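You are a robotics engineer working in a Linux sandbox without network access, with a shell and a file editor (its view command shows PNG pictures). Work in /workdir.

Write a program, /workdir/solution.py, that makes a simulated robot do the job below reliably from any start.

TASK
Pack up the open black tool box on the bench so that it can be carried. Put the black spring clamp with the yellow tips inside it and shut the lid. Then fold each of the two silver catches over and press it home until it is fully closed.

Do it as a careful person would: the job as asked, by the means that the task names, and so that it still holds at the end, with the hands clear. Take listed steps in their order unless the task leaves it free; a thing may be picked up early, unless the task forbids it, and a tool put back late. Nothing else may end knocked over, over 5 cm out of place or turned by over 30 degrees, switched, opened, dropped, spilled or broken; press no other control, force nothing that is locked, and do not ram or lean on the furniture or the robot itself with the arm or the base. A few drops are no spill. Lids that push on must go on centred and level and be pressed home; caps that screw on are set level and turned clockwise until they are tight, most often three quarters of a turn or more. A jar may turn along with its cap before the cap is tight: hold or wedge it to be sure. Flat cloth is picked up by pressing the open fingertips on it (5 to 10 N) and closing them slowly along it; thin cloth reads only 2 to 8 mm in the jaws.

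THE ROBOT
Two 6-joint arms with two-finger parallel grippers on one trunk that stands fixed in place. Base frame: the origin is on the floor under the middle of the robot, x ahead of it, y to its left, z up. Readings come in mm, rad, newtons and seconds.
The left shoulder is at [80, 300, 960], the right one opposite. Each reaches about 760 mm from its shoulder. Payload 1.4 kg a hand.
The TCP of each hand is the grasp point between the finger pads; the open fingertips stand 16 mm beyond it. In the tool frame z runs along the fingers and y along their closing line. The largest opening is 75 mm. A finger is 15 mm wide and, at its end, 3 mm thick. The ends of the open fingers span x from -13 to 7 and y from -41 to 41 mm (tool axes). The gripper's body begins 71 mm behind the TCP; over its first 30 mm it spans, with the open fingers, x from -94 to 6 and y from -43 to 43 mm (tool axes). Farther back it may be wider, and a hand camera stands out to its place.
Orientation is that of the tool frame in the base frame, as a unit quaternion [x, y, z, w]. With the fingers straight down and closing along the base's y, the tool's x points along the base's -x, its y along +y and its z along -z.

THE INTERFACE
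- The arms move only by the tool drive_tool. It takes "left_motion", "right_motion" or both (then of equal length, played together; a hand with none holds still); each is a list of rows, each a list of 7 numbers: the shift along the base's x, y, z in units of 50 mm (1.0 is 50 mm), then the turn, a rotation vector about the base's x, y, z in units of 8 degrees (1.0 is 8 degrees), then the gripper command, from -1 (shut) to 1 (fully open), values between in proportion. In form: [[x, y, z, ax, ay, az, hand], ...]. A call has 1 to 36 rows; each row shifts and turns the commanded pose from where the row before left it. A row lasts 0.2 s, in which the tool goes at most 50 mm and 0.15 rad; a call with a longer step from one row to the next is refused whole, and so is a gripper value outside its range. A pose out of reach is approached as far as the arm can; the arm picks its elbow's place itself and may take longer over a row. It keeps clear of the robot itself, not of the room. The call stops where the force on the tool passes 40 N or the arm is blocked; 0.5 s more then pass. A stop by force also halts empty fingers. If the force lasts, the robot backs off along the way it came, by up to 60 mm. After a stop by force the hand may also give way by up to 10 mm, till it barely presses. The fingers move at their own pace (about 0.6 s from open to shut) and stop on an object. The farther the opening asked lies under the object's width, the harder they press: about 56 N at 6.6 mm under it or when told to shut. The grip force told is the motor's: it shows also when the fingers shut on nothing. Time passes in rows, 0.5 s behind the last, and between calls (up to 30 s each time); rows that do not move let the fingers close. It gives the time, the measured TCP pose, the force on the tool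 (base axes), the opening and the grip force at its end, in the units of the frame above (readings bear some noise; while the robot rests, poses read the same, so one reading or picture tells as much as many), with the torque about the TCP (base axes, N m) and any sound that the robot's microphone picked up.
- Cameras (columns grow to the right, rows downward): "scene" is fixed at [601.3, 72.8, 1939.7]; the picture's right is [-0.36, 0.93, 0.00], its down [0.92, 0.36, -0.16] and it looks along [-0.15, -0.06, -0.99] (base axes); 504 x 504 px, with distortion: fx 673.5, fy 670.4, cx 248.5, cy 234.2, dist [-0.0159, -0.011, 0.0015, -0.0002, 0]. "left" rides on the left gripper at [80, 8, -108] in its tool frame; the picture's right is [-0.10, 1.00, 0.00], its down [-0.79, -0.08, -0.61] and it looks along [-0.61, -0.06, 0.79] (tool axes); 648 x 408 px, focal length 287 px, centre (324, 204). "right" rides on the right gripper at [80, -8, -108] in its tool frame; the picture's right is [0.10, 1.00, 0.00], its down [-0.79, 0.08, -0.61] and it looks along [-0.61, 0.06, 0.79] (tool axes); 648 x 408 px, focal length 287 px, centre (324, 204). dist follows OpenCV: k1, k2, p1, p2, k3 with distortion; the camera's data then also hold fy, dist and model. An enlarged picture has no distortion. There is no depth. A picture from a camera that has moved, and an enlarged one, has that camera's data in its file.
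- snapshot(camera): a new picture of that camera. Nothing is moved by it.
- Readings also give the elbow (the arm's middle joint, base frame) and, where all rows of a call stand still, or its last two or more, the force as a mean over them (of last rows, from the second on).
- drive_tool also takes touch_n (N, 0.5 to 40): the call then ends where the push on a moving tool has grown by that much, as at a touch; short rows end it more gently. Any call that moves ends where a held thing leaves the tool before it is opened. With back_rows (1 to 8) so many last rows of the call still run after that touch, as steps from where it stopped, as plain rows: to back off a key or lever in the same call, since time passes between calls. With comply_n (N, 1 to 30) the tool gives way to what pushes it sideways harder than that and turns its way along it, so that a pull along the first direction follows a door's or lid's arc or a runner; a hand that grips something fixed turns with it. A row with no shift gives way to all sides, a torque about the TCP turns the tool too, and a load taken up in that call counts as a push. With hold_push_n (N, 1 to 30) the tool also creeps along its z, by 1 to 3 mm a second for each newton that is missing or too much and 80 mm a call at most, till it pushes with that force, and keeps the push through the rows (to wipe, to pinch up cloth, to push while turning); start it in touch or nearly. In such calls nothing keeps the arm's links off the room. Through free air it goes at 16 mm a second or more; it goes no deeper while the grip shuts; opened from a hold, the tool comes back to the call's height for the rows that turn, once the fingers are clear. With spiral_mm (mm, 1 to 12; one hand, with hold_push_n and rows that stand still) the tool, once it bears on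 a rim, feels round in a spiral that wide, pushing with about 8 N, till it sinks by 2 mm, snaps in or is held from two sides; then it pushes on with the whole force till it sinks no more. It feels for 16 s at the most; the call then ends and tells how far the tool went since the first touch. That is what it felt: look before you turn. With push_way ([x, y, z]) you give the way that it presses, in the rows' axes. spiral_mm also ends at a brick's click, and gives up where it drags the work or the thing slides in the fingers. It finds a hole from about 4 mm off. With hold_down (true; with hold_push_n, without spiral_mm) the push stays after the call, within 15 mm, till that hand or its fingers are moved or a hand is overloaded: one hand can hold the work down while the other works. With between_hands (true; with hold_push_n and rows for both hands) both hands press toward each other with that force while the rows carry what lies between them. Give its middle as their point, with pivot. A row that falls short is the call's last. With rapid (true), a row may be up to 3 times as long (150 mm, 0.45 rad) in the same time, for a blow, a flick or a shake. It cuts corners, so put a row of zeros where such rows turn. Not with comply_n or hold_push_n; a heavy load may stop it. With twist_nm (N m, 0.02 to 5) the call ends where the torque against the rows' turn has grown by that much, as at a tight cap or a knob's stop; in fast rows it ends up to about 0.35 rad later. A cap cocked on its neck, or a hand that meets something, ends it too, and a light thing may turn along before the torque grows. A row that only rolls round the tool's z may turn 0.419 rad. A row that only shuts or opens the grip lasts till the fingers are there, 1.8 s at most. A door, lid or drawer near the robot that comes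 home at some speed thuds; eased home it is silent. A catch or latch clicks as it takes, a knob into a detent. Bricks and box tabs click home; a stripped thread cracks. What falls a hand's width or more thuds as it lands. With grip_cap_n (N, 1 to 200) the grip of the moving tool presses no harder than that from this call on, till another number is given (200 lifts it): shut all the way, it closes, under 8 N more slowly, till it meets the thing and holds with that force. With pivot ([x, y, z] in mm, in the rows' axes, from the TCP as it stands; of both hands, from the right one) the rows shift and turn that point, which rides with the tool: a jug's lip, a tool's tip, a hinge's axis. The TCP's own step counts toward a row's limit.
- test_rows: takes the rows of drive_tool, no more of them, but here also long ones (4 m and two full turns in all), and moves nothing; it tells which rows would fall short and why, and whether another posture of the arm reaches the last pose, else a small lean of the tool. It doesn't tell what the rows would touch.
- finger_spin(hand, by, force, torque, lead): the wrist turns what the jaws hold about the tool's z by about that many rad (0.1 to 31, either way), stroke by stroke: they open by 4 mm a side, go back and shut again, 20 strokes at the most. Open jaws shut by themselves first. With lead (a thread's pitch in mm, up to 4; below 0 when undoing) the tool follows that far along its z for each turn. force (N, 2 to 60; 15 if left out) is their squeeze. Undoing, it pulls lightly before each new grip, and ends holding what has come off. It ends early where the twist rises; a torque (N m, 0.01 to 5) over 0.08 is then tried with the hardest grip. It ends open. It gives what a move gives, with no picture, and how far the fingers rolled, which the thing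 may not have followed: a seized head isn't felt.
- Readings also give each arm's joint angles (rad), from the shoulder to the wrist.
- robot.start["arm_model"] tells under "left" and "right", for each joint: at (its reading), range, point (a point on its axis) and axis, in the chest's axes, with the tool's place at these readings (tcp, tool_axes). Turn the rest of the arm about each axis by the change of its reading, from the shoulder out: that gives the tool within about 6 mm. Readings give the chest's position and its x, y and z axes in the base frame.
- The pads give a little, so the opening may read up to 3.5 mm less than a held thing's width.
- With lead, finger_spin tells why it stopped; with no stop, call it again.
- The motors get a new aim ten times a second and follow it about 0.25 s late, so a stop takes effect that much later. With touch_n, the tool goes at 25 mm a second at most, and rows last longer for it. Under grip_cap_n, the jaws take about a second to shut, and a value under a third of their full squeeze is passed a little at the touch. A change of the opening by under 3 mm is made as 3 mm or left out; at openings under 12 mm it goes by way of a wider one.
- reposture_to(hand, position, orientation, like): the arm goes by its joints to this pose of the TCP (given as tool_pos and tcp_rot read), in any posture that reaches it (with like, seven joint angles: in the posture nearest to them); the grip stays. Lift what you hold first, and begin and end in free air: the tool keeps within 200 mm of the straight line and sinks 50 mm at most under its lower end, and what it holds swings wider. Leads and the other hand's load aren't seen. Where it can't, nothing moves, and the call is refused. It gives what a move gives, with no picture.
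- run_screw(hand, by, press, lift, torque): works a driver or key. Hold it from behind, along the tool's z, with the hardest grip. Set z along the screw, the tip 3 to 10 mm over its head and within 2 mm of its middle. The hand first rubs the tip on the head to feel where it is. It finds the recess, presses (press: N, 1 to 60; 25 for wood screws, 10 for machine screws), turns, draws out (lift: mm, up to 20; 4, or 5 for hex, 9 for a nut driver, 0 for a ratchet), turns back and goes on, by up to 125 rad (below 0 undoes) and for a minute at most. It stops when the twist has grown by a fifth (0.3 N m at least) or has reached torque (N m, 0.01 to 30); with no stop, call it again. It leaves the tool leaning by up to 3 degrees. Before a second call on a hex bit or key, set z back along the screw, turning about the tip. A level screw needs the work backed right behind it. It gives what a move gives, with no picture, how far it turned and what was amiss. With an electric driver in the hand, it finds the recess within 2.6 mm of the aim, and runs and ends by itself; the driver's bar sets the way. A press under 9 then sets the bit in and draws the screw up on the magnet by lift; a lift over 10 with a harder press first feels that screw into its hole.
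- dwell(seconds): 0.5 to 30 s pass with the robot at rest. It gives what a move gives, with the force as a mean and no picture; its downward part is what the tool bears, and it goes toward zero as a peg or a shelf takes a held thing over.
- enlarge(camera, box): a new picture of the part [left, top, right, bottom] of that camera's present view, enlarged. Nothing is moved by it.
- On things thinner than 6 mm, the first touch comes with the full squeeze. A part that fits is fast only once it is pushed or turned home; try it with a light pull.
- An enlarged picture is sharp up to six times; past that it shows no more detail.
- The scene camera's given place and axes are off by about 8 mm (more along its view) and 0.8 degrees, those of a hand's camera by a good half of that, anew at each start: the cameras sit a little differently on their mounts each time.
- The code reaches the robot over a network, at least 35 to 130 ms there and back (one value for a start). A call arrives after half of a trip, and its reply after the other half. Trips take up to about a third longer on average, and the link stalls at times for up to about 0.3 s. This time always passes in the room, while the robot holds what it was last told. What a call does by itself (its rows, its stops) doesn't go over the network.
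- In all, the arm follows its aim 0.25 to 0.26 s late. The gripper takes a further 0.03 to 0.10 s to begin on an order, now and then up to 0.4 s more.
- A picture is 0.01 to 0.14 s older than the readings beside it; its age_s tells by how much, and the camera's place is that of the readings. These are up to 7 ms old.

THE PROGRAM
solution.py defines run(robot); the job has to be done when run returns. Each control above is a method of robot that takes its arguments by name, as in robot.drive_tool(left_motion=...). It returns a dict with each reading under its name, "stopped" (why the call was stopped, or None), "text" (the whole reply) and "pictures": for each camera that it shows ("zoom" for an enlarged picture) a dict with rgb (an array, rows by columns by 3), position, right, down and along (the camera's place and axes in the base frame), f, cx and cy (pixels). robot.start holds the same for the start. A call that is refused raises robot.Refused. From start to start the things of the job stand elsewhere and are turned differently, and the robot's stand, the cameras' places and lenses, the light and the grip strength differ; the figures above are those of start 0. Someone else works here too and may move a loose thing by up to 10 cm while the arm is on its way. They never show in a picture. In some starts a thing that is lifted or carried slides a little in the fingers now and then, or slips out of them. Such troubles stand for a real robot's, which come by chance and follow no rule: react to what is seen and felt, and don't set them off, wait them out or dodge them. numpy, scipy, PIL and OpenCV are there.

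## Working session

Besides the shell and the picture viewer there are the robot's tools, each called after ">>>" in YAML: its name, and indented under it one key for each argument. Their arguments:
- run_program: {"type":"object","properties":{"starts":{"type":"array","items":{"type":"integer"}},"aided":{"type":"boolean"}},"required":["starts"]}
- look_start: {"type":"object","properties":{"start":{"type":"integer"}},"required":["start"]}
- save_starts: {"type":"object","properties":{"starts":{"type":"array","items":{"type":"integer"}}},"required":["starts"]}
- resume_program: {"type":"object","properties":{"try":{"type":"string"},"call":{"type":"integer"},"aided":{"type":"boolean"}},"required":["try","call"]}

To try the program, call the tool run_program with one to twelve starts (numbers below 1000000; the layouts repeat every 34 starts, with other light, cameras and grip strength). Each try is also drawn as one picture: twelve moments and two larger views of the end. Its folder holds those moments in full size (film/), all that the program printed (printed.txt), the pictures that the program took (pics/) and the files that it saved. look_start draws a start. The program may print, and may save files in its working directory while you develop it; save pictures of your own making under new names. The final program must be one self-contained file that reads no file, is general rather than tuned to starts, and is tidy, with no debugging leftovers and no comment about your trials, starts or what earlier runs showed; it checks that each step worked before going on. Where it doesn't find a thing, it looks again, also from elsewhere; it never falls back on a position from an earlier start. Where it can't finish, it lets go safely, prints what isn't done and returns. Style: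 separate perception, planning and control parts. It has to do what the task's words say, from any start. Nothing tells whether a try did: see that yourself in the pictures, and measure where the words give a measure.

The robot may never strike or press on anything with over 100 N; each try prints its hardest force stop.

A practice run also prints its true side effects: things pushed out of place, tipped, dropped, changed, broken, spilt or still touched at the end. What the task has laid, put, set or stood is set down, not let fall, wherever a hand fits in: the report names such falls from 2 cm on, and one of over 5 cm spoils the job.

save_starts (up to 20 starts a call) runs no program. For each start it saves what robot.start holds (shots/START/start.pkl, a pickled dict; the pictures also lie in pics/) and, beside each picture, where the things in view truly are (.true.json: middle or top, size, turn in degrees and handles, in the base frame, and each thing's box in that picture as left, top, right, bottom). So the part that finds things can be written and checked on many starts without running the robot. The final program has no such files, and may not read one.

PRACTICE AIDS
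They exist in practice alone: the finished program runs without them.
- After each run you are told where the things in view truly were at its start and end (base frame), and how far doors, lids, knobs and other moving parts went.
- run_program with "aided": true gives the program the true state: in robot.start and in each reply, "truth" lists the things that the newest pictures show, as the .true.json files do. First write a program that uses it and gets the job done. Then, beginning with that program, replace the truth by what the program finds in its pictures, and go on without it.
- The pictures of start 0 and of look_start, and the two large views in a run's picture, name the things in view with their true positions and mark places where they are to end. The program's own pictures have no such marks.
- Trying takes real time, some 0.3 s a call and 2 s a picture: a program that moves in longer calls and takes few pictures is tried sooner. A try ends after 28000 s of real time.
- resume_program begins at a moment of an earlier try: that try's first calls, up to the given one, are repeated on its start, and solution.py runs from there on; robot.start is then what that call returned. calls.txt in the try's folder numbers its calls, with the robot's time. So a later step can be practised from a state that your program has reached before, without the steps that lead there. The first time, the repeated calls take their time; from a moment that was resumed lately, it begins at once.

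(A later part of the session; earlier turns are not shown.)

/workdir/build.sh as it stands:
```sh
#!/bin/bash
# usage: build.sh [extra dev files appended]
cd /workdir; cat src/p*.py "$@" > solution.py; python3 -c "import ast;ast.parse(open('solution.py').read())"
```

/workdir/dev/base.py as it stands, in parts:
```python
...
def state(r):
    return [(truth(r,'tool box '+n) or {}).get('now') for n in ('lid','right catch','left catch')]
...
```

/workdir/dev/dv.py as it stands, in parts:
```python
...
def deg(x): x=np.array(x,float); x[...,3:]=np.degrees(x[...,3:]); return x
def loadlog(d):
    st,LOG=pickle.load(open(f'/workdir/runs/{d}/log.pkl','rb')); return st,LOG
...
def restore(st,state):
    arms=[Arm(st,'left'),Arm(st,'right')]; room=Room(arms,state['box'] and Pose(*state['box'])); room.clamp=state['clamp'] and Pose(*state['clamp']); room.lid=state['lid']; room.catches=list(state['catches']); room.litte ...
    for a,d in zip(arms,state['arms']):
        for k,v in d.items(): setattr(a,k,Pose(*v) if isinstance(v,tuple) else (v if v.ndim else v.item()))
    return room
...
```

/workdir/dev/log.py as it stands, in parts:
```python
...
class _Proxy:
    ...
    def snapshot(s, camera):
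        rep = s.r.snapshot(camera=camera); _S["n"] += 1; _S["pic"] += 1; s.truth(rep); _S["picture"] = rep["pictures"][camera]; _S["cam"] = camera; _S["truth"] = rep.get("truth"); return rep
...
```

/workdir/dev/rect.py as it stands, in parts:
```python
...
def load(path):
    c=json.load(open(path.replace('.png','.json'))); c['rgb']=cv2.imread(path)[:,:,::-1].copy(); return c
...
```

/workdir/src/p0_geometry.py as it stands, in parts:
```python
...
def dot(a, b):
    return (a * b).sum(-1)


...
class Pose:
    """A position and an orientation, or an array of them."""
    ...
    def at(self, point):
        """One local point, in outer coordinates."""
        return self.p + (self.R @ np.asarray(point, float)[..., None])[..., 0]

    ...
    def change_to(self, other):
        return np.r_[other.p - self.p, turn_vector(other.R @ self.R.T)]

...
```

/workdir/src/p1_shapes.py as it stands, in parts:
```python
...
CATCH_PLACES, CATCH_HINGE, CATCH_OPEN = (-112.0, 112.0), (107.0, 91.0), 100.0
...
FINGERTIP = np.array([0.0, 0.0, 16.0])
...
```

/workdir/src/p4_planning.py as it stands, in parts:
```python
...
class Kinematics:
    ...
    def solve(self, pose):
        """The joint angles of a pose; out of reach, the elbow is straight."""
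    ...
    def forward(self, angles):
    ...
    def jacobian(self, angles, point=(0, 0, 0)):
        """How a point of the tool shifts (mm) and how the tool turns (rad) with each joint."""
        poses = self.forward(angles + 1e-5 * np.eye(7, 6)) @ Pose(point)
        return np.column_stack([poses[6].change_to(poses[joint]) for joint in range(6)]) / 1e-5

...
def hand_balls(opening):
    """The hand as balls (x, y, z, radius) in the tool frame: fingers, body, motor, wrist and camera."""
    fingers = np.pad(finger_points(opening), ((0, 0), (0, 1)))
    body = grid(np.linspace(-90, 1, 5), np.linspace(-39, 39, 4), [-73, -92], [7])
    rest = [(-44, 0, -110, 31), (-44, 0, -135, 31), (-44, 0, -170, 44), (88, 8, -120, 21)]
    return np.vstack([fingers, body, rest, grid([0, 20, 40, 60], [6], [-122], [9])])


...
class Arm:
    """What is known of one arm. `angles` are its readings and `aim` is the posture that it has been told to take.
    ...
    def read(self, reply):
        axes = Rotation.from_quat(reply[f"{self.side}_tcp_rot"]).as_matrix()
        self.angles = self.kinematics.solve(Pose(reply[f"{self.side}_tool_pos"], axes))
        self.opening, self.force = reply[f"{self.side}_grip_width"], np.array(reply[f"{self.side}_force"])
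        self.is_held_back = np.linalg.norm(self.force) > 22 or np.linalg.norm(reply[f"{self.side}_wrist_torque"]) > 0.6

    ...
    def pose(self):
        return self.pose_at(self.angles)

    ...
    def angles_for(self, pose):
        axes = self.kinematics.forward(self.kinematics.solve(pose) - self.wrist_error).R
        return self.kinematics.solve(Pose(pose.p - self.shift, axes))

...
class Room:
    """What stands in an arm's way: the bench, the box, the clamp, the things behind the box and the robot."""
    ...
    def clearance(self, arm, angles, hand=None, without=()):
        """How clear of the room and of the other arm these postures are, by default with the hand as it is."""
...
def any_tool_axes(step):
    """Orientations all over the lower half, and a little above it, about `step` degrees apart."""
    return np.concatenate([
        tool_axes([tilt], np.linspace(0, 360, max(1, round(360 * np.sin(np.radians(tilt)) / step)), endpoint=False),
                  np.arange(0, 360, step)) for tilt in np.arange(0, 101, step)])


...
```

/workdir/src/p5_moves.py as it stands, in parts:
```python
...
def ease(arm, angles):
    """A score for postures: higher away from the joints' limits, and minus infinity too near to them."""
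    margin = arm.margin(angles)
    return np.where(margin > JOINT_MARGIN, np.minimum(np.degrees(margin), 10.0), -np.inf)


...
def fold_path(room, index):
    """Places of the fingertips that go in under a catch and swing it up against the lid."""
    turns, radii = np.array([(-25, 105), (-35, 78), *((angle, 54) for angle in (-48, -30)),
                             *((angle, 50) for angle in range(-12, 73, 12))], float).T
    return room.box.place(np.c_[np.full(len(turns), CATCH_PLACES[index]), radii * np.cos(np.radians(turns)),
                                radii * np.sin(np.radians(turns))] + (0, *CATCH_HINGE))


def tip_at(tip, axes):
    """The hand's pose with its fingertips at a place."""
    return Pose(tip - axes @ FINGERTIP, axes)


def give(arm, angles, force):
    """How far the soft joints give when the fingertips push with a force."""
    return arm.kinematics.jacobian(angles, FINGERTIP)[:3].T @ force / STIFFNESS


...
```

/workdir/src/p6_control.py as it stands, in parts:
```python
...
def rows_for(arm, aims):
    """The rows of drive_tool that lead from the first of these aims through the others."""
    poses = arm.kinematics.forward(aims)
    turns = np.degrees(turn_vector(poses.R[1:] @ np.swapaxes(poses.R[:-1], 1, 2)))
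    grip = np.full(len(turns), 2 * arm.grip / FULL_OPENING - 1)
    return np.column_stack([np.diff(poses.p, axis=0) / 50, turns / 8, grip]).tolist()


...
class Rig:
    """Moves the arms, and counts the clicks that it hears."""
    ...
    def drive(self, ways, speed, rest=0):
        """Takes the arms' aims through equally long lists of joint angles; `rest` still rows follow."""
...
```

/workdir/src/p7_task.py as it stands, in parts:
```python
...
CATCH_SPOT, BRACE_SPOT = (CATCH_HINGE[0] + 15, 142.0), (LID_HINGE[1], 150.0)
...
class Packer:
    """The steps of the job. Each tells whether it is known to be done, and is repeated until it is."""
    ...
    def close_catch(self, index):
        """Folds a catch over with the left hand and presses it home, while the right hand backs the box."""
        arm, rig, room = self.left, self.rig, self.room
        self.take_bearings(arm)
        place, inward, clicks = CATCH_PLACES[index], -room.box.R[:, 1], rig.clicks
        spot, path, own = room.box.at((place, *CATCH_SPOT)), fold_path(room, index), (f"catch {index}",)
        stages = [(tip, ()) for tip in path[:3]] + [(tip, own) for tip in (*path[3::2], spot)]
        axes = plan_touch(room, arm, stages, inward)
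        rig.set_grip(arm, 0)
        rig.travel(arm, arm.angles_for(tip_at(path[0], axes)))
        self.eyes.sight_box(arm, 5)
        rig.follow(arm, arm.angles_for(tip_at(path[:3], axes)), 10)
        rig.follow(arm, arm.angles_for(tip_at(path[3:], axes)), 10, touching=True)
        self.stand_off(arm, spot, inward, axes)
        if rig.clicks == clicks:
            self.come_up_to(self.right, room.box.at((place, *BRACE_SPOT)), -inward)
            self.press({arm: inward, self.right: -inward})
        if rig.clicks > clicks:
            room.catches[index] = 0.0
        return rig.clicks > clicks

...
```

>>> resume_program:
  try: "016_start14"
  call: 131
  aided: true

```text
start 14: the program ran to its end; ended at 248 s after 4 calls; force stops 1, the hardest at 40 N; side effects: tool box lid is still touched; tool box catch left is still touched; picture: runs/018_start14/film.png
truly, at the start (base frame, mm): spring clamp middle [590.0, 146.0, 872.0], turned 11.0 degrees; tool box middle [620.0, -35.0, 921.0], turned 180.0 degrees; tool box lid middle [620.0, -209.0, 1079.0], turned to 105.0 degrees (shut 0.0, open 105.0); tool box left catch middle [732.0, 105.0, 939.0], turned to 100.0 degrees (shut 0.0, open 100.0); tool box right catch middle [508.0, 105.0, 939.0], turned to 100.0 degrees (shut 0.0, open 100.0); low e tuning peg middle [533.0, -415.0, 939.0], turned to -180.0 degrees (shut -180.0, open 180.0); microfibre cloth middle [465.0, -507.0, 863.0], its own corners [[537.0, -587.0, 863.0], [544.0, -440.0, 866.0], [397.0, -430.0, 866.0], [390.0, -577.0, 864.0]], 100% lying open; b tuning peg middle [647.0, -365.0, 939.0], turned to -90.0 degrees (shut -180.0, open 180.0); top e tuning peg middle [647.0, -415.0, 939.0], turned to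 0.0 degrees (shut -180.0, open 180.0); cork neck rest middle [590.0, -580.0, 893.0], turned 90.0 degrees; label printer plug middle [750.0, -180.0, 872.0], turned 90.0 degrees; marker pen middle [780.0, 150.0, 869.0], turned 90.0 degrees
truly, at the end (base frame, mm): tool box middle [666.0, -25.0, 922.0], turned 174.0 degrees; tool box lid middle [667.0, -21.0, 1026.0], turned to -0.0 degrees (shut 0.0, open 105.0); tool box left catch middle [790.0, 75.0, 986.0], turned to 0.0 degrees (shut 0.0, open 100.0); tool box right catch middle [567.0, 100.0, 986.0], turned to 0.0 degrees (shut 0.0, open 100.0); marker pen middle [780.0, 150.0, 869.0], turned 90.0 degrees; label printer plug middle [750.0, -180.0, 872.0], turned 90.0 degrees; cd mailer middle [938.0, 92.0, 875.0], turned 99.0 degrees; label printer cord middle [854.0, -214.0, 869.0]; label printer lid middle [981.0, -280.0, 948.0], turned to -0.0 degrees (shut 0.0, open 95.0); top e tuning peg middle [647.0, -415.0, 939.0], turned to 0.0 degrees (shut -180.0, open 180.0); label printer middle [1045.0, -280.0, 901.0], turned 90.0 degrees; label printer text dial middle [1055.0, -285.0, 952.0], turned to 0.0 degrees (shut 0.0, open 110.0); label printer print key middle [1075.0, -228.0, 947.0], slid to -0.0 (shut 0.0, open 3.0); low e tuning peg middle [533.0, -415.0, 939.0], turned to -180.0 degrees (shut -180.0, open 180.0); label printer power switch middle [1050.0, -340.0, 948.0], turned to -7.0 degrees (shut -7.0, open 7.0); finished badge middle [949.0, -438.0, 866.0], turned -50.0 degrees
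truly, parts that move: tool box lid turns from 0 (shut) to 105 (open) degrees: 105 at the start, -0 to 105 on the way, -0 at the end; tool box left catch turns from 0 (shut) to 100 (open) degrees: 100 at the start, -0 to 100 on the way, 0 at the end; tool box right catch turns from 0 (shut) to 100 (open) degrees: 100 at the start, 0 to 100 on the way, 0 at the end; low e tuning peg turns from -180 (shut) to 180 (open) degrees: -180 at the start, -180 to -180 on the way, -180 at the end; b tuning peg turns from -180 (shut) to 180 (open) degrees: -90 at the start, -90 to -90 on the way, -90 at the end; top e tuning peg turns from -180 (shut) to 180 (open) degrees: 0 at the start, 0 to 0 on the way, 0 at the end; d tuning peg turns from -180 (shut) to 180 (open) degrees: 90 at the start, 90 to 90 on the way, 90 at the end; label printer lid turns from 0 (shut) to 95 (open) degrees: -0 at the start, -0 to -0 on the way, -0 at the end
start l [ 732.4   71.8 1026.2] F [-9. 13.  1.] q [-7.5 61.2] r [ 739.1 -129.1 1009.7] F [ -6. -12.   0.] q [  1.7 -66.7]
15 l [ 737.7   71.3 1026.7] F [-10.  14.   0.] q [-7.7 60. ] r [ 742.9 -128.1 1009.8] F [ -6. -14.   1.] q [  2.1 -65. ]
['clock: 242.2', 'left_mean force: [-11.29, 14.54, -0.32]', 'right_mean force: [-5.22, -14.57, 0.52]', 'stops so far: 1']
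20 l [ 749.5   69.9 1027.9] F [-13.  17.  -1.] q [-8.2 57. ] r [ 750.1 -126.5 1010.1] F [ -1. -17.   0.] q [  2.8 -61.7]
['clock: 243.9', 'left_mean force: [-16.9, 16.99, -0.08]', 'right_mean force: [-6.94, -16.09, -0.28]', 'stops so far: 1']
25 l [ 761.5   69.6 1029.2] F [-11.  18.   0.] q [-8.7 53.9] r [ 756.8 -123.8 1009.4] F [ -9. -18.  -1.] q [  3.5 -58.7]
['clock: 245.7', 'left_mean force: [-13.29, 18.06, 0.38]', 'right_mean force: [-13.77, -18.52, -1.01]', 'stops so far: 1']
30 l [ 786.8   73.2 1065.9] F [-16.   7.  -1.] q [-9.7 45.9] r [ 761.6 -138.9 1007.3] F [ 3. -1.  0.] q [  2.5 -57.6]
['clock: 247.8', 'left_mean force: [-16.27, 20.77, 1.73]', 'right_mean force: [-1.34, -13.63, 0.15]', 'stops so far: 2, the hardest at 40 N', 'stopped in row 6 (left hand): the force on the tool passed its limit at 40 N (the readings are from after the stop); the commanded pose is now the measured one']
```

```bash
cd /workdir && cat > dev/res.py <<'EOF'


def resumed(robot, run_name):
    """A Packer in the state that an earlier try had after its last look before this moment."""
    st, LOG = _pk.load(open(f'/workdir/runs/{run_name}/log.pkl', 'rb')); C = _pk.load(open(f'/workdir/runs/{run_name}/calls.pkl', 'rb'))
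    e = [e for e in LOG if e['n'] == RESUME_PICTURE][-1]; state = e['after']
    proxy = _Proxy(robot); proxy.start = st; p = Packer(proxy); room = p.room
    room.box = Pose(*state['box']); room.clamp = state['clamp'] and Pose(*state['clamp']); room.lid = state['lid']; room.catches = list(state['catches']); room.litter = state['litter']
    for a, d in zip(room.arms, state['arms']):
        for k, v in d.items(): setattr(a, k, Pose(*v) if isinstance(v, tuple) else (v if v.ndim else v.item()))
    p.eyes.scene_pose = Pose(*e['scene'])
    return p
def run(robot):
    p = resumed(robot, RESUME_RUN)
    try: experiment(p)
    except Exception: _w(_tb.format_exc()); print(_tb.format_exc()[-600:])
    finally: _pk.dump((p.rig.robot.start, _LOG), open("log.pkl", "wb")); _pk.dump(_CALLS, open("calls.pkl", "wb"))
EOF
cd dev; cat > a.py <<'EOF'
from dv import *
st,LOG=loadlog('016_start14'); e=[e for e in LOG if e['n']==28][-1]; room=restore(st,e['after']); L,R=room.arms
print(np.degrees(L.kinematics.low),np.degrees(L.kinematics.high),np.degrees(R.kinematics.low),np.degrees(R.kinematics.high))
print(np.degrees(L.wrist_error),np.degrees(R.wrist_error),L.shift,R.shift)
for run in ['016_start31','016_start7']:
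    s2,L2=loadlog(run); r2=restore(s2,L2[-1]['after']); print(run,[np.degrees(a.wrist_error) for a in r2.arms])
inward=-room.box.R[:,1]
for index in (0,1):
  place=CATCH_PLACES[index]; spot,path,own=room.box.at((place,*CATCH_SPOT)),fold_path(room,index),(f"catch {index}",)
  for arm,stages,way in ((L,[(tip,()) for tip in path[:3]]+[(tip,own) for tip in (*path[3::2],spot)],inward),(R,[(room.box.at((place,*BRACE_SPOT))+42*inward,()),(room.box.at((place,*BRACE_SPOT)),())],-inward)):
    axes=any_tool_axes(7.5); axes=axes[axes[...,2]@way>.4]
    post=[arm.angles_for(tip_at(t,axes)) for t,_ in stages]; es=np.min([ease(arm,a) for a in post],0); ok=np.where(np.isfinite(es))[0]
    hand=hand_balls(0); gaps=np.min([room.clearance(arm,a[ok],hand[hand[:,2]<-5],w) for a,(_,w) in zip(post,stages)],0); ok,gaps=ok[gaps>4],gaps[gaps>4]
    rows=[]
    for i,g in zip(ok,gaps):
        q=post[-1][i]; dq=give(arm,q,25*way); ch=deg(arm.kinematics.forward(q).change_to(arm.kinematics.forward(q+dq)))
        rows.append((np.linalg.norm(ch[:3]),np.linalg.norm(ch[3:]),g,es[i],axes[i][:,2]@way*100,*np.degrees(dq),*np.degrees(q[3:])))
    rows=np.array(rows); print(index,arm.side,len(rows)); print(rows[np.argsort(rows[:,0])[:4]]); print(rows[np.argsort(rows[:,1])[:3]])
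EOF
python3 a.py
```

```text
[-173.   -88.   -11.7  -74.2  -88.  -118. ] [148.  118.  161.3 101.8  88.  118. ] [-148.   -88.   -11.8  -74.2  -88.  -118. ] [173.  118.  161.2 101.8  88.  118. ]
[ 0.   0.   0.   5.4  0.6 -0.1] [ 0.   0.   0.  -2.8  0.2  0.8] [ -1.6  -5.4 -18.3] [ 0.8 -5.   0.8]
016_start31 [array([ 0. ,  0. ,  0. ,  0.6, -2.6,  0. ]), array([ 0. ,  0. ,  0. , -3.4, -0.4,  1.5])]
016_start7 [array([ 0. ,  0. ,  0. , -3.1,  0.7, -1.1]), array([ 0. ,  0. ,  0. ,  1.5,  1.5, -2.3])]
0 left 799
[[72.   8.4 12.1  5.4 98.1 -8.3  0.  -0.1 -0.3  0.3  0.8 12.1 77.1 53.3]
 [72.5  8.9 12.3  5.5 98.1 -8.3  0.  -0.1 -0.3  0.8  0.9 12.7 77.  46. ]
 [73.1  9.4 12.6  5.5 98.1 -8.3  0.  -0.1 -0.4  1.3  1.  13.1 76.9 38.9]
 [74.4 10.6 12.1  8.4 95.5 -8.3  0.  -0.1 -0.2  2.4  0.8 -9.4 70.6 67.5]]
[[72.   8.4 12.1  5.4 98.1 -8.3  0.  -0.1 -0.3  0.3  0.8 12.1 77.1 53.3]
 [72.5  8.9 12.3  5.5 98.1 -8.3  0.  -0.1 -0.3  0.8  0.9 12.7 77.  46. ]
 [73.1  9.4 12.6  5.5 98.1 -8.3  0.  -0.1 -0.4  1.3  1.  13.1 76.9 38.9]]
0 right 677
[[ 68.5   8.5  10.9   5.3  98.4   8.1  -0.    0.1   0.3  -0.7  -0.8  41.9 -81.  -36.8]
 [ 69.    8.9  11.1   5.3  98.4   8.1  -0.    0.1   0.3  -1.4  -0.9  42.5 -81.  -29.8]
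 [ 69.5   9.7  10.9   8.3  96.    8.1  -0.    0.1   0.3  -1.9  -0.8   8.3 -75.6 -60.7]
 [ 69.7   9.4  12.    5.3  98.4   8.1  -0.    0.1   0.3  -2.   -0.9  42.8 -80.9 -22.8]]
[[ 68.5   8.5  10.9   5.3  98.4   8.1  -0.    0.1   0.3  -0.7  -0.8  41.9 -81.  -36.8]
 [ 69.    8.9  11.1   5.3  98.4   8.1  -0.    0.1   0.3  -1.4  -0.9  42.5 -81.  -29.8]
 [ 69.7   9.4  12.    5.3  98.4   8.1  -0.    0.1   0.3  -2.   -0.9  42.8 -80.9 -22.8]]
1 left 15
[[ 178.9   27.     5.6    7.8   69.3  -12.3    0.1   -0.1   -0.2   14.7    0.5   -1.2   39.2   83.8]
 [ 179.3   27.1    4.6    7.5   69.3  -12.3    0.1   -0.1   -0.3   14.8    1.1   -0.2   39.2   76.4]
 [ 186.8   28.7    5.4    8.6   91.2  -12.3    0.1   -0.1   -0.3   16.5   -0.7    1.4   60.3 -103.5]
 [ 187.2   28.8    5.3   10.    91.2  -12.3    0.1   -0.1   -0.4   16.6   -0.4    2.4   60.2  -96. ]]
[[ 178.9   27.     5.6    7.8   69.3  -12.3    0.1   -0.1   -0.2   14.7    0.5   -1.2   39.2   83.8]
 [ 179.3   27.1    4.6    7.5   69.3  -12.3    0.1   -0.1   -0.3   14.8    1.1   -0.2   39.2   76.4]
 [ 186.8   28.7    5.4    8.6   91.2  -12.3    0.1   -0.1   -0.3   16.5   -0.7    1.4   60.3 -103.5]]
1 right 24
[[170.1  25.8  10.9   6.4  70.9  12.1   0.   -0.   -0.1 -13.9  -0.5  10.1 -44.2 -83.5]
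 [170.5  25.9  11.1   5.6  70.9  12.1   0.   -0.   -0.2 -14.   -1.1  11.6 -44.1 -76. ]
 [171.2  26.1  12.    5.   70.9  12.1   0.   -0.   -0.2 -14.2  -1.7  12.8 -44.  -68.6]
 [172.2  26.3  13.5   4.7  70.9  12.1   0.   -0.   -0.2 -14.4  -2.2  13.8 -43.8 -61.1]]
[[170.1  25.8  10.9   6.4  70.9  12.1   0.   -0.   -0.1 -13.9  -0.5  10.1 -44.2 -83.5]
 [170.5  25.9  11.1   5.6  70.9  12.1   0.   -0.   -0.2 -14.   -1.1  11.6 -44.1 -76. ]
 [171.2  26.1  12.    5.   70.9  12.1   0.   -0.   -0.2 -14.2  -1.7  12.8 -44.  -68.6]]
```

```bash
cd /workdir && cat > dev/e7.py <<'EOF'


import pickle
def run(robot):
    np.set_printoptions(precision=1, suppress=True, linewidth=200)
    st, _ = pickle.load(open('/workdir/runs/016_start14/log.pkl', 'rb')); C = {c['n']: c for c in pickle.load(open('/workdir/runs/016_start14/calls.pkl', 'rb'))}
    arms = [Arm(st, s) for s in ('left', 'right')]; room = Room(arms); rig = Rig(robot, room)
    for a in arms: a.read(robot.start); a.aim = C[131]['aims'][a.side]; a.grip = 0
    def show(t):
        print(t, *[f"{a.side[0]} {a.pose.at(FINGERTIP)} F {a.force.round()} off {np.linalg.norm(a.kinematics.forward(a.aim).p - a.kinematics.forward(a.angles).p):.0f} dq {np.degrees(a.aim-a.angles)[[0,4]]}" for a in arms])
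    show('start'); base = {a: (a.angles.copy(), a.aim.copy()) for a in arms}
    try:
        for k in (1.6, 2.0, 2.4):
            rig.drive({a: [q + k * (aim - q), aim] for a, (q, aim) in base.items()}, 16); show(k)
    except Mishap as e: print(e)
EOF
./build.sh dev/e7.py
```

```text
(no output)
```

>>> resume_program:
  try: "016_start14"
  call: 131
  aided: true

```text
start 14: the program ran to its end; ended at 245 s after 2 calls; force stops 0; side effects: tool box lid is still touched; tool box catch left is still touched; picture: runs/019_start14/film.png
truly, at the start (base frame, mm): spring clamp middle [590.0, 146.0, 872.0], turned 11.0 degrees; tool box middle [620.0, -35.0, 921.0], turned 180.0 degrees; tool box lid middle [620.0, -209.0, 1079.0], turned to 105.0 degrees (shut 0.0, open 105.0); tool box left catch middle [732.0, 105.0, 939.0], turned to 100.0 degrees (shut 0.0, open 100.0); tool box right catch middle [508.0, 105.0, 939.0], turned to 100.0 degrees (shut 0.0, open 100.0); low e tuning peg middle [533.0, -415.0, 939.0], turned to -180.0 degrees (shut -180.0, open 180.0); microfibre cloth middle [465.0, -507.0, 863.0], its own corners [[537.0, -587.0, 863.0], [544.0, -440.0, 866.0], [397.0, -430.0, 866.0], [390.0, -577.0, 864.0]], 100% lying open; b tuning peg middle [647.0, -365.0, 939.0], turned to -90.0 degrees (shut -180.0, open 180.0); top e tuning peg middle [647.0, -415.0, 939.0], turned to 0.0 degrees (shut -180.0, open 180.0); cork neck rest middle [590.0, -580.0, 893.0], turned 90.0 degrees; label printer plug middle [750.0, -180.0, 872.0], turned 90.0 degrees; marker pen middle [780.0, 150.0, 869.0], turned 90.0 degrees
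truly, at the end (base frame, mm): tool box middle [642.0, -30.0, 921.0], turned 179.0 degrees; tool box lid middle [642.0, -27.0, 1026.0], turned to -0.0 degrees (shut 0.0, open 105.0); tool box left catch middle [756.0, 81.0, 986.0], turned to -0.0 degrees (shut 0.0, open 100.0); tool box right catch middle [532.0, 84.0, 986.0], turned to 0.0 degrees (shut 0.0, open 100.0); label printer plug middle [750.0, -180.0, 872.0], turned 90.0 degrees; marker pen middle [780.0, 150.0, 869.0], turned 90.0 degrees; label printer cord middle [854.0, -214.0, 869.0]; cd mailer middle [920.0, 90.0, 875.0], turned 94.0 degrees; top e tuning peg middle [647.0, -415.0, 939.0], turned to 0.0 degrees (shut -180.0, open 180.0); label printer lid middle [981.0, -280.0, 948.0], turned to -0.0 degrees (shut 0.0, open 95.0); low e tuning peg middle [533.0, -415.0, 939.0], turned to -180.0 degrees (shut -180.0, open 180.0); label printer middle [1045.0, -280.0, 901.0], turned 90.0 degrees; label printer text dial middle [1055.0, -285.0, 952.0], turned to 0.0 degrees (shut 0.0, open 110.0); label printer print key middle [1075.0, -228.0, 947.0], slid to -0.0 (shut 0.0, open 3.0); label printer power switch middle [1050.0, -340.0, 948.0], turned to -7.0 degrees (shut -7.0, open 7.0); finished badge middle [949.0, -438.0, 866.0], turned -50.0 degrees
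truly, parts that move: tool box lid turns from 0 (shut) to 105 (open) degrees: 105 at the start, -0 to 105 on the way, -0 at the end; tool box left catch turns from 0 (shut) to 100 (open) degrees: 100 at the start, -0 to 100 on the way, -0 at the end; tool box right catch turns from 0 (shut) to 100 (open) degrees: 100 at the start, 0 to 100 on the way, 0 at the end; low e tuning peg turns from -180 (shut) to 180 (open) degrees: -180 at the start, -180 to -180 on the way, -180 at the end; b tuning peg turns from -180 (shut) to 180 (open) degrees: -90 at the start, -90 to -90 on the way, -90 at the end; top e tuning peg turns from -180 (shut) to 180 (open) degrees: 0 at the start, 0 to 0 on the way, 0 at the end; d tuning peg turns from -180 (shut) to 180 (open) degrees: 90 at the start, 90 to 90 on the way, 90 at the end; label printer lid turns from 0 (shut) to 95 (open) degrees: -0 at the start, -0 to -0 on the way, -0 at the end
start l [ 732.4   71.8 1026.2] F [-9. 13.  1.] off 78 dq [-5.7  4. ] r [ 739.1 -129.1 1009.7] F [ -6. -12.   0.] off 83 dq [ 6. -5.]
1.6 l [ 735.    72.  1026.4] F [-8. 13.  0.] off 80 dq [-5.6  4.8] r [ 741.2 -128.9 1009.7] F [  3. -12.   1.] off 83 dq [ 5.9 -5.5]
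a move was cut short (stopped in row 9 (right hand): the arm was blocked (hand on something outside); the commanded pose is now the measured one)
```

```bash
cd /workdir && cat > dev/e7.py <<'EOF'


import pickle
def run(robot):
    np.set_printoptions(precision=1, suppress=True, linewidth=200)
    st, _ = pickle.load(open('/workdir/runs/016_start14/log.pkl', 'rb')); C = {c['n']: c for c in pickle.load(open('/workdir/runs/016_start14/calls.pkl', 'rb'))}
    arms = [Arm(st, s) for s in ('left', 'right')]; room = Room(arms); rig = Rig(robot, room)
    for a in arms: a.read(robot.start); a.aim = C[131]['aims'][a.side]; a.grip = 0
    def show(t):
        print(t, *[f"{a.side[0]} {a.pose.at(FINGERTIP)} F {a.force.round()} off {np.linalg.norm(a.kinematics.forward(a.aim).p - a.kinematics.forward(a.angles).p):.0f} dq {np.degrees(a.aim-a.angles)[[0,4]]}" for a in arms])
    show('start'); ways = {arms[0]: -Y, arms[1]: Y}
    def tip(arm): return arm.kinematics.forward(arm.angles) @ Pose(FINGERTIP)
    tips = {a: tip(a) for a in arms}; opts = {}
    class R:
        Refused = robot.Refused
        def drive_tool(s, **k):
            r = robot.drive_tool(**k, **opts); print('   ', r['clock'], r.get('left_mean force'), r.get('right_mean force')); return r
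    rig.robot = R()
    try:
        for n in range(7):
            steps = {}
            for arm, way in ways.items():
                e = tip(arm).change_to(tips[arm]); slide = np.r_[0.6 * (e[:3] - way * dot(e[:3], way)), 0.3 * e[3:]]
                steps[arm] = [arm.aim + give(arm, arm.angles, 2.5 * way) + np.linalg.solve(arm.kinematics.jacobian(arm.angles, FINGERTIP), slide)]
            opts.update(hold_push_n=min(15 + 2.3 * n, 30), between_hands=True)
            rig.drive(steps, 10, rest=2); show(opts['hold_push_n'])
    except Mishap as e: print(e)
EOF
./build.sh dev/e7.py
```

```text
(no output)
```

>>> resume_program:
  try: "016_start14"
  call: 131
  aided: true

```text
start 14: the program ran to its end; ended at 244 s after 2 calls; force stops 0; side effects: tool box lid is still touched; tool box catch left is still touched; picture: runs/020_start14/film.png
truly, at the start (base frame, mm): spring clamp middle [590.0, 146.0, 872.0], turned 11.0 degrees; tool box middle [620.0, -35.0, 921.0], turned 180.0 degrees; tool box lid middle [620.0, -209.0, 1079.0], turned to 105.0 degrees (shut 0.0, open 105.0); tool box left catch middle [732.0, 105.0, 939.0], turned to 100.0 degrees (shut 0.0, open 100.0); tool box right catch middle [508.0, 105.0, 939.0], turned to 100.0 degrees (shut 0.0, open 100.0); low e tuning peg middle [533.0, -415.0, 939.0], turned to -180.0 degrees (shut -180.0, open 180.0); microfibre cloth middle [465.0, -507.0, 863.0], its own corners [[537.0, -587.0, 863.0], [544.0, -440.0, 866.0], [397.0, -430.0, 866.0], [390.0, -577.0, 864.0]], 100% lying open; b tuning peg middle [647.0, -365.0, 939.0], turned to -90.0 degrees (shut -180.0, open 180.0); top e tuning peg middle [647.0, -415.0, 939.0], turned to 0.0 degrees (shut -180.0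, open 180.0); cork neck rest middle [590.0, -580.0, 893.0], turned 90.0 degrees; label printer plug middle [750.0, -180.0, 872.0], turned 90.0 degrees; marker pen middle [780.0, 150.0, 869.0], turned 90.0 degrees
truly, at the end (base frame, mm): tool box middle [643.0, -30.0, 921.0], turned 179.0 degrees; tool box lid middle [643.0, -27.0, 1026.0], turned to -0.0 degrees (shut 0.0, open 105.0); tool box left catch middle [758.0, 80.0, 986.0], turned to -0.0 degrees (shut 0.0, open 100.0); tool box right catch middle [534.0, 85.0, 986.0], turned to 0.0 degrees (shut 0.0, open 100.0); label printer plug middle [750.0, -180.0, 872.0], turned 90.0 degrees; marker pen middle [780.0, 150.0, 869.0], turned 90.0 degrees; label printer cord middle [854.0, -214.0, 869.0]; cd mailer middle [920.0, 90.0, 875.0], turned 94.0 degrees; label printer lid middle [981.0, -280.0, 948.0], turned to -0.0 degrees (shut 0.0, open 95.0); top e tuning peg middle [647.0, -415.0, 939.0], turned to 0.0 degrees (shut -180.0, open 180.0); label printer middle [1045.0, -280.0, 901.0], turned 90.0 degrees; low e tuning peg middle [533.0, -415.0, 939.0], turned to -180.0 degrees (shut -180.0, open 180.0); label printer text dial middle [1055.0, -285.0, 952.0], turned to 0.0 degrees (shut 0.0, open 110.0); label printer print key middle [1075.0, -228.0, 947.0], slid to -0.0 (shut 0.0, open 3.0); label printer power switch middle [1050.0, -340.0, 948.0], turned to -7.0 degrees (shut -7.0, open 7.0); finished badge middle [949.0, -438.0, 866.0], turned -50.0 degrees
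truly, parts that move: tool box lid turns from 0 (shut) to 105 (open) degrees: 105 at the start, -0 to 105 on the way, -0 at the end; tool box left catch turns from 0 (shut) to 100 (open) degrees: 100 at the start, -0 to 100 on the way, -0 at the end; tool box right catch turns from 0 (shut) to 100 (open) degrees: 100 at the start, 0 to 100 on the way, 0 at the end; low e tuning peg turns from -180 (shut) to 180 (open) degrees: -180 at the start, -180 to -180 on the way, -180 at the end; b tuning peg turns from -180 (shut) to 180 (open) degrees: -90 at the start, -90 to -90 on the way, -90 at the end; top e tuning peg turns from -180 (shut) to 180 (open) degrees: 0 at the start, 0 to 0 on the way, 0 at the end; d tuning peg turns from -180 (shut) to 180 (open) degrees: 90 at the start, 90 to 90 on the way, 90 at the end; label printer lid turns from 0 (shut) to 95 (open) degrees: -0 at the start, -0 to -0 on the way, -0 at the end
start l [ 732.4   71.8 1026.2] F [-9. 13.  1.] off 78 dq [-5.7  4. ] r [ 739.1 -129.1 1009.7] F [ -6. -12.   0.] off 83 dq [ 6. -5.]
    242.0 [-1.87, 15.55, 0.97] [-3.61, -16.86, 0.4]
15.0 l [ 735.3   69.5 1026.5] F [-5. 16.  1.] off 96 dq [-6.6  6.3] r [ 740.6 -127.3 1010. ] F [ -4. -16.   1.] off 99 dq [ 6.9 -7.2]
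    244.0 [1.35, 17.55, 0.62] [14.17, -19.0, -0.46]
a move was cut short (stopped in row 5 (left hand): the arm was blocked (hand on something outside); the commanded pose is now the measured one)
```

```bash
cd /workdir && python3 - <<'EOF'
s=open('dev/e7.py').read()
s=s.replace("""            r = robot.drive_tool(**k, **opts)""","""            k = {a: [[r[0], 0, *r[2:]] for r in rows] + [[0, 0, 0, 0, 0, 0, -1]] * 4 for a, rows in k.items()}
            r = robot.drive_tool(**k, **opts)""").replace("15 + 2.3 * n","17 + 2.5 * n")
open('dev/e7.py','w').write(s)
EOF
./build.sh dev/e7.py
```

```text
(no output)
```

>>> resume_program:
  try: "016_start14"
  call: 131
  aided: true

```text
start 14: the program ran to its end; ended at 248 s after 3 calls; force stops 0; side effects: tool box lid is still touched; tool box catch left is still touched; picture: runs/021_start14/film.png
truly, at the start (base frame, mm): spring clamp middle [590.0, 146.0, 872.0], turned 11.0 degrees; tool box middle [620.0, -35.0, 921.0], turned 180.0 degrees; tool box lid middle [620.0, -209.0, 1079.0], turned to 105.0 degrees (shut 0.0, open 105.0); tool box left catch middle [732.0, 105.0, 939.0], turned to 100.0 degrees (shut 0.0, open 100.0); tool box right catch middle [508.0, 105.0, 939.0], turned to 100.0 degrees (shut 0.0, open 100.0); low e tuning peg middle [533.0, -415.0, 939.0], turned to -180.0 degrees (shut -180.0, open 180.0); microfibre cloth middle [465.0, -507.0, 863.0], its own corners [[537.0, -587.0, 863.0], [544.0, -440.0, 866.0], [397.0, -430.0, 866.0], [390.0, -577.0, 864.0]], 100% lying open; b tuning peg middle [647.0, -365.0, 939.0], turned to -90.0 degrees (shut -180.0, open 180.0); top e tuning peg middle [647.0, -415.0, 939.0], turned to 0.0 degrees (shut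 -180.0, open 180.0); cork neck rest middle [590.0, -580.0, 893.0], turned 90.0 degrees; label printer plug middle [750.0, -180.0, 872.0], turned 90.0 degrees; marker pen middle [780.0, 150.0, 869.0], turned 90.0 degrees
truly, at the end (base frame, mm): tool box middle [606.0, -10.0, 921.0], turned 172.0 degrees; tool box lid middle [607.0, -6.0, 1026.0], turned to -0.0 degrees (shut 0.0, open 105.0); tool box left catch middle [733.0, 86.0, 986.0], turned to -0.0 degrees (shut 0.0, open 100.0); tool box right catch middle [511.0, 117.0, 986.0], turned to 0.0 degrees (shut 0.0, open 100.0); marker pen middle [780.0, 150.0, 869.0], turned 90.0 degrees; label printer plug middle [750.0, -180.0, 872.0], turned 90.0 degrees; cd mailer middle [920.0, 90.0, 875.0], turned 94.0 degrees; label printer cord middle [854.0, -214.0, 869.0]; top e tuning peg middle [647.0, -415.0, 939.0], turned to 0.0 degrees (shut -180.0, open 180.0); low e tuning peg middle [533.0, -415.0, 939.0], turned to -180.0 degrees (shut -180.0, open 180.0); label printer lid middle [981.0, -280.0, 948.0], turned to -0.0 degrees (shut 0.0, open 95.0); label printer middle [1045.0, -280.0, 901.0], turned 90.0 degrees; label printer text dial middle [1055.0, -285.0, 952.0], turned to 0.0 degrees (shut 0.0, open 110.0); label printer print key middle [1075.0, -228.0, 947.0], slid to -0.0 (shut 0.0, open 3.0); label printer power switch middle [1050.0, -340.0, 948.0], turned to -7.0 degrees (shut -7.0, open 7.0); finished badge middle [949.0, -438.0, 866.0], turned -50.0 degrees
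truly, parts that move: tool box lid turns from 0 (shut) to 105 (open) degrees: 105 at the start, -0 to 105 on the way, -0 at the end; tool box left catch turns from 0 (shut) to 100 (open) degrees: 100 at the start, -0 to 100 on the way, -0 at the end; tool box right catch turns from 0 (shut) to 100 (open) degrees: 100 at the start, 0 to 100 on the way, 0 at the end; low e tuning peg turns from -180 (shut) to 180 (open) degrees: -180 at the start, -180 to -180 on the way, -180 at the end; b tuning peg turns from -180 (shut) to 180 (open) degrees: -90 at the start, -90 to -90 on the way, -90 at the end; top e tuning peg turns from -180 (shut) to 180 (open) degrees: 0 at the start, 0 to 0 on the way, 0 at the end; d tuning peg turns from -180 (shut) to 180 (open) degrees: 90 at the start, 90 to 90 on the way, 90 at the end; label printer lid turns from 0 (shut) to 95 (open) degrees: -0 at the start, -0 to -0 on the way, -0 at the end
start l [ 732.4   71.8 1026.2] F [-9. 13.  1.] off 78 dq [-5.7  4. ] r [ 739.1 -129.1 1009.7] F [ -6. -12.   0.] off 83 dq [ 6. -5.]
    242.8 [-14.14, 16.16, -0.04] [0.08, -15.65, 0.31]
17.0 l [ 735.1   69.4 1026.4] F [-11.  16.   0.] off 96 dq [-6.7  5.8] r [ 740.  -127.9 1010.3] F [  2. -15.   1.] off 100 dq [ 7.  -7.2]
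    245.1 [-12.3, 18.8, 0.16] [3.64, -18.34, -0.38]
19.5 l [ 737.    66.6 1026.7] F [-9. 19.  1.] off 113 dq [-7.7  7.3] r [ 740.3 -126.8 1010.8] F [ 10. -19.   0.] off 117 dq [ 8.  -9.6]
    248.0 [17.21, 15.9, -0.33] [13.79, -19.12, -0.97]
a move was cut short (stopped in row 9 (left hand): the arm was blocked (hand on something outside); the commanded pose is now the measured one)
```

```bash
cd /workdir && grep "press [lr]\|click" runs/016_start31/dbg.txt | tail -12 | cut -c1-130; ls runs/009*; tail -32 runs/009_start0/printed.txt | cut -c1-220; python3 - <<'EOF'
import pickle
for r in ('016_start31','016_start14'):
    C=pickle.load(open(f'/workdir/runs/{r}/calls.pkl','rb'))
    print([(c['n'],c['rep']['clock']) for c in C if c.get('press')][-12:])
EOF
```

```text
     [87] press l [-111.3  133.1  145.8] F [ 2. -0.  0.] off 3 r [-114.7 -116.2  151.3] F [-6.  2. -1.] off 4
     [104] press l [109.2 127.  143.7] F [ 4.  1. -1.] off 9 r [ 106.6 -103.3  149.8] F [-3. -0. -1.] off 5
     [105] press l [105.3 118.6 142.2] F [-4.  1. -3.] off 16 r [104.  -95.7 147.9] F [-6. -3.  0.] off 11
     [106] press l [105.5 117.6 142.4] F [-8.  5. -3.] off 30 r [105.5 -94.2 148.2] F [-10.  -6.   0.] off 24
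     [107] press l [107.2 115.8 142.1] F [-10.   7.  -0.] off 44 r [106.9 -92.9 148.5] F [-7. -8.  1.] off 40
     [108] press l [109.7 114.8 142.5] F [-7. 10. -1.] off 60 r [110.3 -91.6 149.2] F [ -8. -11.  -0.] off 57
     [109] press l [111.  113.1 142.9] F [-7. 13. -1.] off 74 r [110.9 -90.4 149.3] F [ -1. -13.   1.] off 74
     [110] press l [113.  111.8 143.3] F [-1. 15. -1.] off 90 r [113.2 -89.4 149.7] F [  2. -15.   1.] off 92
     [111] press l [112.7 110.6 143.5] F [-4. 18. -1.] off 105 r [113.  -87.9 150.3] F [  5. -17.   1.] off 109
   !! call 112 ['heard: click']
     [112] press l [112.9 107.5 144.2] F [-0. 19. -0.] off 119 r [113.1 -86.6 150.3] F [  5. -18.   0.] off 126
     [113] press l [113.2 131.5 143. ] F [ 5.  0. -1.] off 4 r [ 114.3 -114.3  136.3] F [ 4.  1. -1.] off 9
calls.txt
film
film.png
log.pkl
pics
printed.txt
solution.py
 settled [-0.4 -0.1 -0.8] [-0.2  0.3  0.2]
2 L [-1.4 -4.2  0.7] [ 3.   2.1 -0.1] 13 R [-1.8  3.9  0.4] [ 0.9 -0.2 -2.1] 8 [3.8, 3.8] [572.0, 9.0] None False []
4 L [-3.1 -7.2  1.7] [ 2.6  0.6 -1.1] 14 R [-4.3  8.9  3.1] [ 2.1 -0.3 -0.8] 7 [3.7, 3.8] [572.0, 9.0] None False []
6 L [-3.6 -9.   1.3] [3.2 4.  0.9] 17 R [-4.8 12.8  4.7] [ 1.6 -0.2 -0.1] 6 [3.4, 3.8] [572.0, 9.0] None False []
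8 L [-3.7 -9.5  1.4] [-1.9  3.4 -1.5] 21 R [-3.3 13.3  6.1] [-3.5 -2.4 -2. ] 8 [3.2, 3.8] [572.0, 9.0] None False []
10 L [ -3.9 -10.1   1.5] [-2.7  6.5 -1. ] 25 R [-0.4 14.3  7.8] [ 1.3 -5.2  1.5] 13 [2.9, 3.8] [572.0, 9.0] None False []
12 L [ -4.1 -10.6   1.8] [-4.   8.3 -0.8] 29 R [ 0.2 14.3  5.1] [-0.4 -8.   1.9] 18 [2.7, 3.8] [572.0, 9.0] None False []
14 L [ -4.  -11.4   1.8] [-3.9 10.3 -1.1] 33 R [-0.2 14.4  3.5] [ 0.8 -8.5  1.6] 23 [2.5, 3.8] [572.0, 9.0] None False []
16 L [ -4.1 -14.2   2.3] [-3.1 12.7 -0.4] 36 R [-0.4 14.6  2.5] [  0.5 -10.7   2.1] 28 [-0.0, 3.8] [572.0, 9.0] None True ['heard: click']
l [ 444.5  210.3 1024.8] err [-1.4  0.3 -7.5] [ 0.6  1.  -0.5] F [-8.  -5.1 -1.7] w 0.0 t 123.7 [-0.0, 0.0, 3.8]  
r [ 418.1 -173.5 1055.5] err [ 1.4  1.6 -8.2] [-0.9  1.8  0.1] F [ 2.5  0.5 -1.6] w 0.0 t 127.4 [-0.0, 0.0, 3.8]  
l [ 480.  260. 1040.] err [-0.7 -1.6 -9.1] [-0.7  1.5 -1.1] F [2.8 0.9 1.6] w 0.0 t 132.9 [-0.0, 0.0, 3.8]  
r [ 450. -220. 1090.] err [ 1.1  2.2 -2.7] [0.1 1.1 0.5] F [ 5.4 -1.9  3.3] w 0.0 t 136.8 [-0.0, 0.0, 3.8]  
l [ 661.3  207.5 1023.5] err [-1.5  3.1 -6. ] [-0.2  0.5  0.2] F [-14.6  -1.9  -2.4] w 0.0 t 142.3 [-0.0, 0.0, 3.8]  
r [ 636.7 -170.8 1055.5] err [-0.9 -1.1  3.1] [-0.1  0.5 -0.4] F [-13.6   0.2  -3.9] w 0.0 t 147.8 [-0.0, 0.0, 3.8]  
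l [ 671.3  152.5 1008.5] err [-2.2  1.8 -6.6] [-0.5  0.9 -0.6] F [-6.7  0.7  0.2] w 0.0 t 149.9 [-0.0, 0.0, 3.8]  
 settled [ 0.6 -0.3 -2. ] [ 0.1  0.2 -0.1]
r [ 666.7 -118.8 1015.5] err [-3. -3.  1.] [-0.1  1.1  0.3] F [-9.8 -0.4 -2.5] w 0.0 t 155.9 [-0.0, 0.0, 3.8]  
 settled [ 1.1 -0.1 -0.5] [-0.1 -0.3 -0.3]
2 L [-0.6 -1.3  0.1] [5.7 3.1 0. ] 21 R [-4.8 11.5 -2.6] [-0.6 -0.9  1.4] 5 [0.0, 3.7] [572.0, 9.0] None False []
4 L [-2.1 -4.6 -1.9] [-3.6  3.3 -1.5] 29 R [-5.5 16.4 -0.5] [-12.9  -3.3  -2.3] 11 [0.0, 3.6] [572.0, 9.0] None False []
6 L [-3.6 -7.2 -2.5] [-1.4  4.8 -2.2] 38 R [-2.6 17.7  4.2] [-6.4 -4.2 -1. ] 22 [0.0, 3.3] [572.0, 9.0] None False []
8 L [-4.3 -9.1 -3.2] [-1.7  6.1 -1.9] 48 R [-1.4 18.5  5.7] [ 4.6 -5.8  1.1] 34 [0.0, 3.2] [572.0, 9.0] None False []
10 L [ -4.6 -10.2  -2.9] [-5.3  9.3 -2.9] 59 R [ 0.6 19.2 -0.2] [-0.1 -6.9  1.7] 46 [0.0, 3.1] [572.0, 9.0] None False []
12 L [ -4.9 -11.2  -2.7] [-9.2  9.6 -4.3] 69 R [ 0.6 19.8 -1.8] [-3.9 -9.1 -0.1] 59 [0.0, 2.9] [572.0, 9.0] None False []
14 L [ -4.8 -13.1  -3.3] [-7.4 12.6 -3.9] 79 R [ 0.7 20.6 -1.8] [  4.6 -10.5   0.6] 71 [0.0, 2.9] [572.0, 9.0] None False []
16 L [ -2.3 -14.4  -3.5] [ 0.7 14.  -1.7] 91 R [ 0.  21.6 -2.3] [ -0.6 -13.1  -0.2] 83 [0.0, 2.7] [572.0, 9.0] None False []
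18 L [ -1.8 -15.1  -3.4] [-5.7 15.9 -3.9] 102 R [ 0.1 22.7  0.1] [  5.  -15.5   0.6] 94 [0.0, 2.6] [572.0, 9.0] None False []
20 L [ -1.2 -16.   -3.4] [-8.2 18.2 -4. ] 114 R [ 0.7 23.8  2.8] [  4.7 -16.4   1.5] 106 [0.0, 2.5] [572.0, 9.0] None False []
22 L [  0.7 -18.7  -2.3] [-6.6 19.2 -5. ] 124 R [-0.4 24.9  3.6] [  5.1 -17.5   2.6] 117 [0.0, -0.0] [572.0, 9.0] None True ['heard: click']
l [ 661.3  207.5 1023.5] err [  2.   -0.8 -18.1] [-0.3  1.5  0.1] F [ 3.7  0.9 -2.2] w 0.0 t 179.4 [-0.0, 0.0, 0.0]  
r [ 636.7 -170.8 1055.5] err [ 4.3  0.1 -6.2] [-0.2  1.1 -0.2] F [ 0.   0.6 -0.9] w 0.0 t 182.3 [-0.0, 0.0, 0.0]  
[(86, 156.3), (87, 158.7), (104, 192.6), (105, 194.2), (106, 195.8), (107, 197.4), (108, 199.1), (109, 200.7), (110, 202.4), (111, 204.0), (112, 205.6), (113, 210.3)]
[(129, 237.2), (130, 238.8), (131, 240.4), (132, 241.9), (133, 244.0), (150, 272.6), (151, 274.1), (152, 275.7), (153, 277.4), (154, 279.0), (155, 280.5), (156, 282.6)]
```

```bash
cd /workdir && cat > dev/e7.py <<'EOF'


import pickle
def run(robot):
    np.set_printoptions(precision=1, suppress=True, linewidth=200)
    st, _ = pickle.load(open('/workdir/runs/016_start14/log.pkl', 'rb')); C = {c['n']: c for c in pickle.load(open('/workdir/runs/016_start14/calls.pkl', 'rb'))}
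    arms = [Arm(st, s) for s in ('left', 'right')]; room = Room(arms); rig = Rig(robot, room)
    for a in arms: a.read(robot.start); a.aim = C[131]['aims'][a.side]; a.grip = 0
    def show(t):
        print(t, *[f"{a.side[0]} {a.pose.at(FINGERTIP)} F {a.force.round()} off {np.linalg.norm(a.kinematics.forward(a.aim).p - a.kinematics.forward(a.angles).p):.0f} dq {np.degrees(a.aim-a.angles)[[0,4]]}" for a in arms])
    show('start'); base = {a: (a.angles.copy(), a.aim.copy()) for a in arms}
    for k, shape in ((2.0, (0, .5, 1, 1, .5, 0)), (2.5, (0, .5, 1, 1, .5, 0)), (2.5, (0, .5, 1, 1, 1, 1, 1, 1))):
        r = robot.drive_tool(rapid=True, **{a.side + '_motion': rows_for(a, np.array([aim + s * (k - 1) * (aim - q) for s in shape])) for a, (q, aim) in base.items()})
        for a in arms: a.read(r)
        show(k); print(r['clock'], r['stopped'], r.get('left_mean force'), r.get('right_mean force'))
        print([t['centre'] for t in robot.snapshot(camera='scene')['truth'] if t['name'] == 'tool box'])
        if r['stopped']: break
EOF
./build.sh dev/e7.py
```

```text
(no output)
```

>>> resume_program:
  try: "016_start14"
  call: 131
  aided: true

```text
start 14: the program ran to its end; ended at 242 s after 2 calls; force stops 0; side effects: tool box lid is still touched; tool box catch left is still touched; picture: runs/022_start14/film.png
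truly, at the start (base frame, mm): spring clamp middle [590.0, 146.0, 872.0], turned 11.0 degrees; tool box middle [620.0, -35.0, 921.0], turned 180.0 degrees; tool box lid middle [620.0, -209.0, 1079.0], turned to 105.0 degrees (shut 0.0, open 105.0); tool box left catch middle [732.0, 105.0, 939.0], turned to 100.0 degrees (shut 0.0, open 100.0); tool box right catch middle [508.0, 105.0, 939.0], turned to 100.0 degrees (shut 0.0, open 100.0); low e tuning peg middle [533.0, -415.0, 939.0], turned to -180.0 degrees (shut -180.0, open 180.0); microfibre cloth middle [465.0, -507.0, 863.0], its own corners [[537.0, -587.0, 863.0], [544.0, -440.0, 866.0], [397.0, -430.0, 866.0], [390.0, -577.0, 864.0]], 100% lying open; b tuning peg middle [647.0, -365.0, 939.0], turned to -90.0 degrees (shut -180.0, open 180.0); top e tuning peg middle [647.0, -415.0, 939.0], turned to 0.0 degrees (shut -180.0, open 180.0); cork neck rest middle [590.0, -580.0, 893.0], turned 90.0 degrees; label printer plug middle [750.0, -180.0, 872.0], turned 90.0 degrees; marker pen middle [780.0, 150.0, 869.0], turned 90.0 degrees
truly, at the end (base frame, mm): tool box middle [641.0, -30.0, 921.0], turned 179.0 degrees; tool box lid middle [641.0, -27.0, 1026.0], turned to -0.0 degrees (shut 0.0, open 105.0); tool box left catch middle [755.0, 80.0, 986.0], turned to -0.0 degrees (shut 0.0, open 100.0); tool box right catch middle [531.0, 84.0, 986.0], turned to 0.0 degrees (shut 0.0, open 100.0); label printer plug middle [750.0, -180.0, 872.0], turned 90.0 degrees; marker pen middle [780.0, 150.0, 869.0], turned 90.0 degrees; label printer cord middle [854.0, -214.0, 869.0]; cd mailer middle [920.0, 90.0, 875.0], turned 94.0 degrees; top e tuning peg middle [647.0, -415.0, 939.0], turned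 to 0.0 degrees (shut -180.0, open 180.0); label printer lid middle [981.0, -280.0, 948.0], turned to -0.0 degrees (shut 0.0, open 95.0); low e tuning peg middle [533.0, -415.0, 939.0], turned to -180.0 degrees (shut -180.0, open 180.0); label printer middle [1045.0, -280.0, 901.0], turned 90.0 degrees; label printer text dial middle [1055.0, -285.0, 952.0], turned to 0.0 degrees (shut 0.0, open 110.0); label printer print key middle [1075.0, -228.0, 947.0], slid to -0.0 (shut 0.0, open 3.0); label printer power switch middle [1050.0, -340.0, 948.0], turned to -7.0 degrees (shut -7.0, open 7.0); finished badge middle [949.0, -438.0, 866.0], turned -50.0 degrees
truly, parts that move: tool box lid turns from 0 (shut) to 105 (open) degrees: 105 at the start, -0 to 105 on the way, -0 at the end; tool box left catch turns from 0 (shut) to 100 (open) degrees: 100 at the start, -0 to 100 on the way, -0 at the end; tool box right catch turns from 0 (shut) to 100 (open) degrees: 100 at the start, 0 to 100 on the way, 0 at the end; low e tuning peg turns from -180 (shut) to 180 (open) degrees: -180 at the start, -180 to -180 on the way, -180 at the end; b tuning peg turns from -180 (shut) to 180 (open) degrees: -90 at the start, -90 to -90 on the way, -90 at the end; top e tuning peg turns from -180 (shut) to 180 (open) degrees: 0 at the start, 0 to 0 on the way, 0 at the end; d tuning peg turns from -180 (shut) to 180 (open) degrees: 90 at the start, 90 to 90 on the way, 90 at the end; label printer lid turns from 0 (shut) to 95 (open) degrees: -0 at the start, -0 to -0 on the way, -0 at the end
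start l [ 732.4   71.8 1026.2] F [-9. 13.  1.] off 78 dq [-5.7  4. ] r [ 739.1 -129.1 1009.7] F [ -6. -12.   0.] off 83 dq [ 6. -5.]
2.0 l [ 741.3   78.7 1023.6] F [-9.  5.  0.] off 88 dq [-5.9  6.5] r [ 745.7 -133.6 1005.5] F [-6. -2. -1.] off 90 dq [ 6.  -7.3]
241.7 stopped in row 4 (right hand): the arm was blocked (hand on something outside); the commanded pose is now the measured one None None
[[641.0, -30.0, 921.0]]
```

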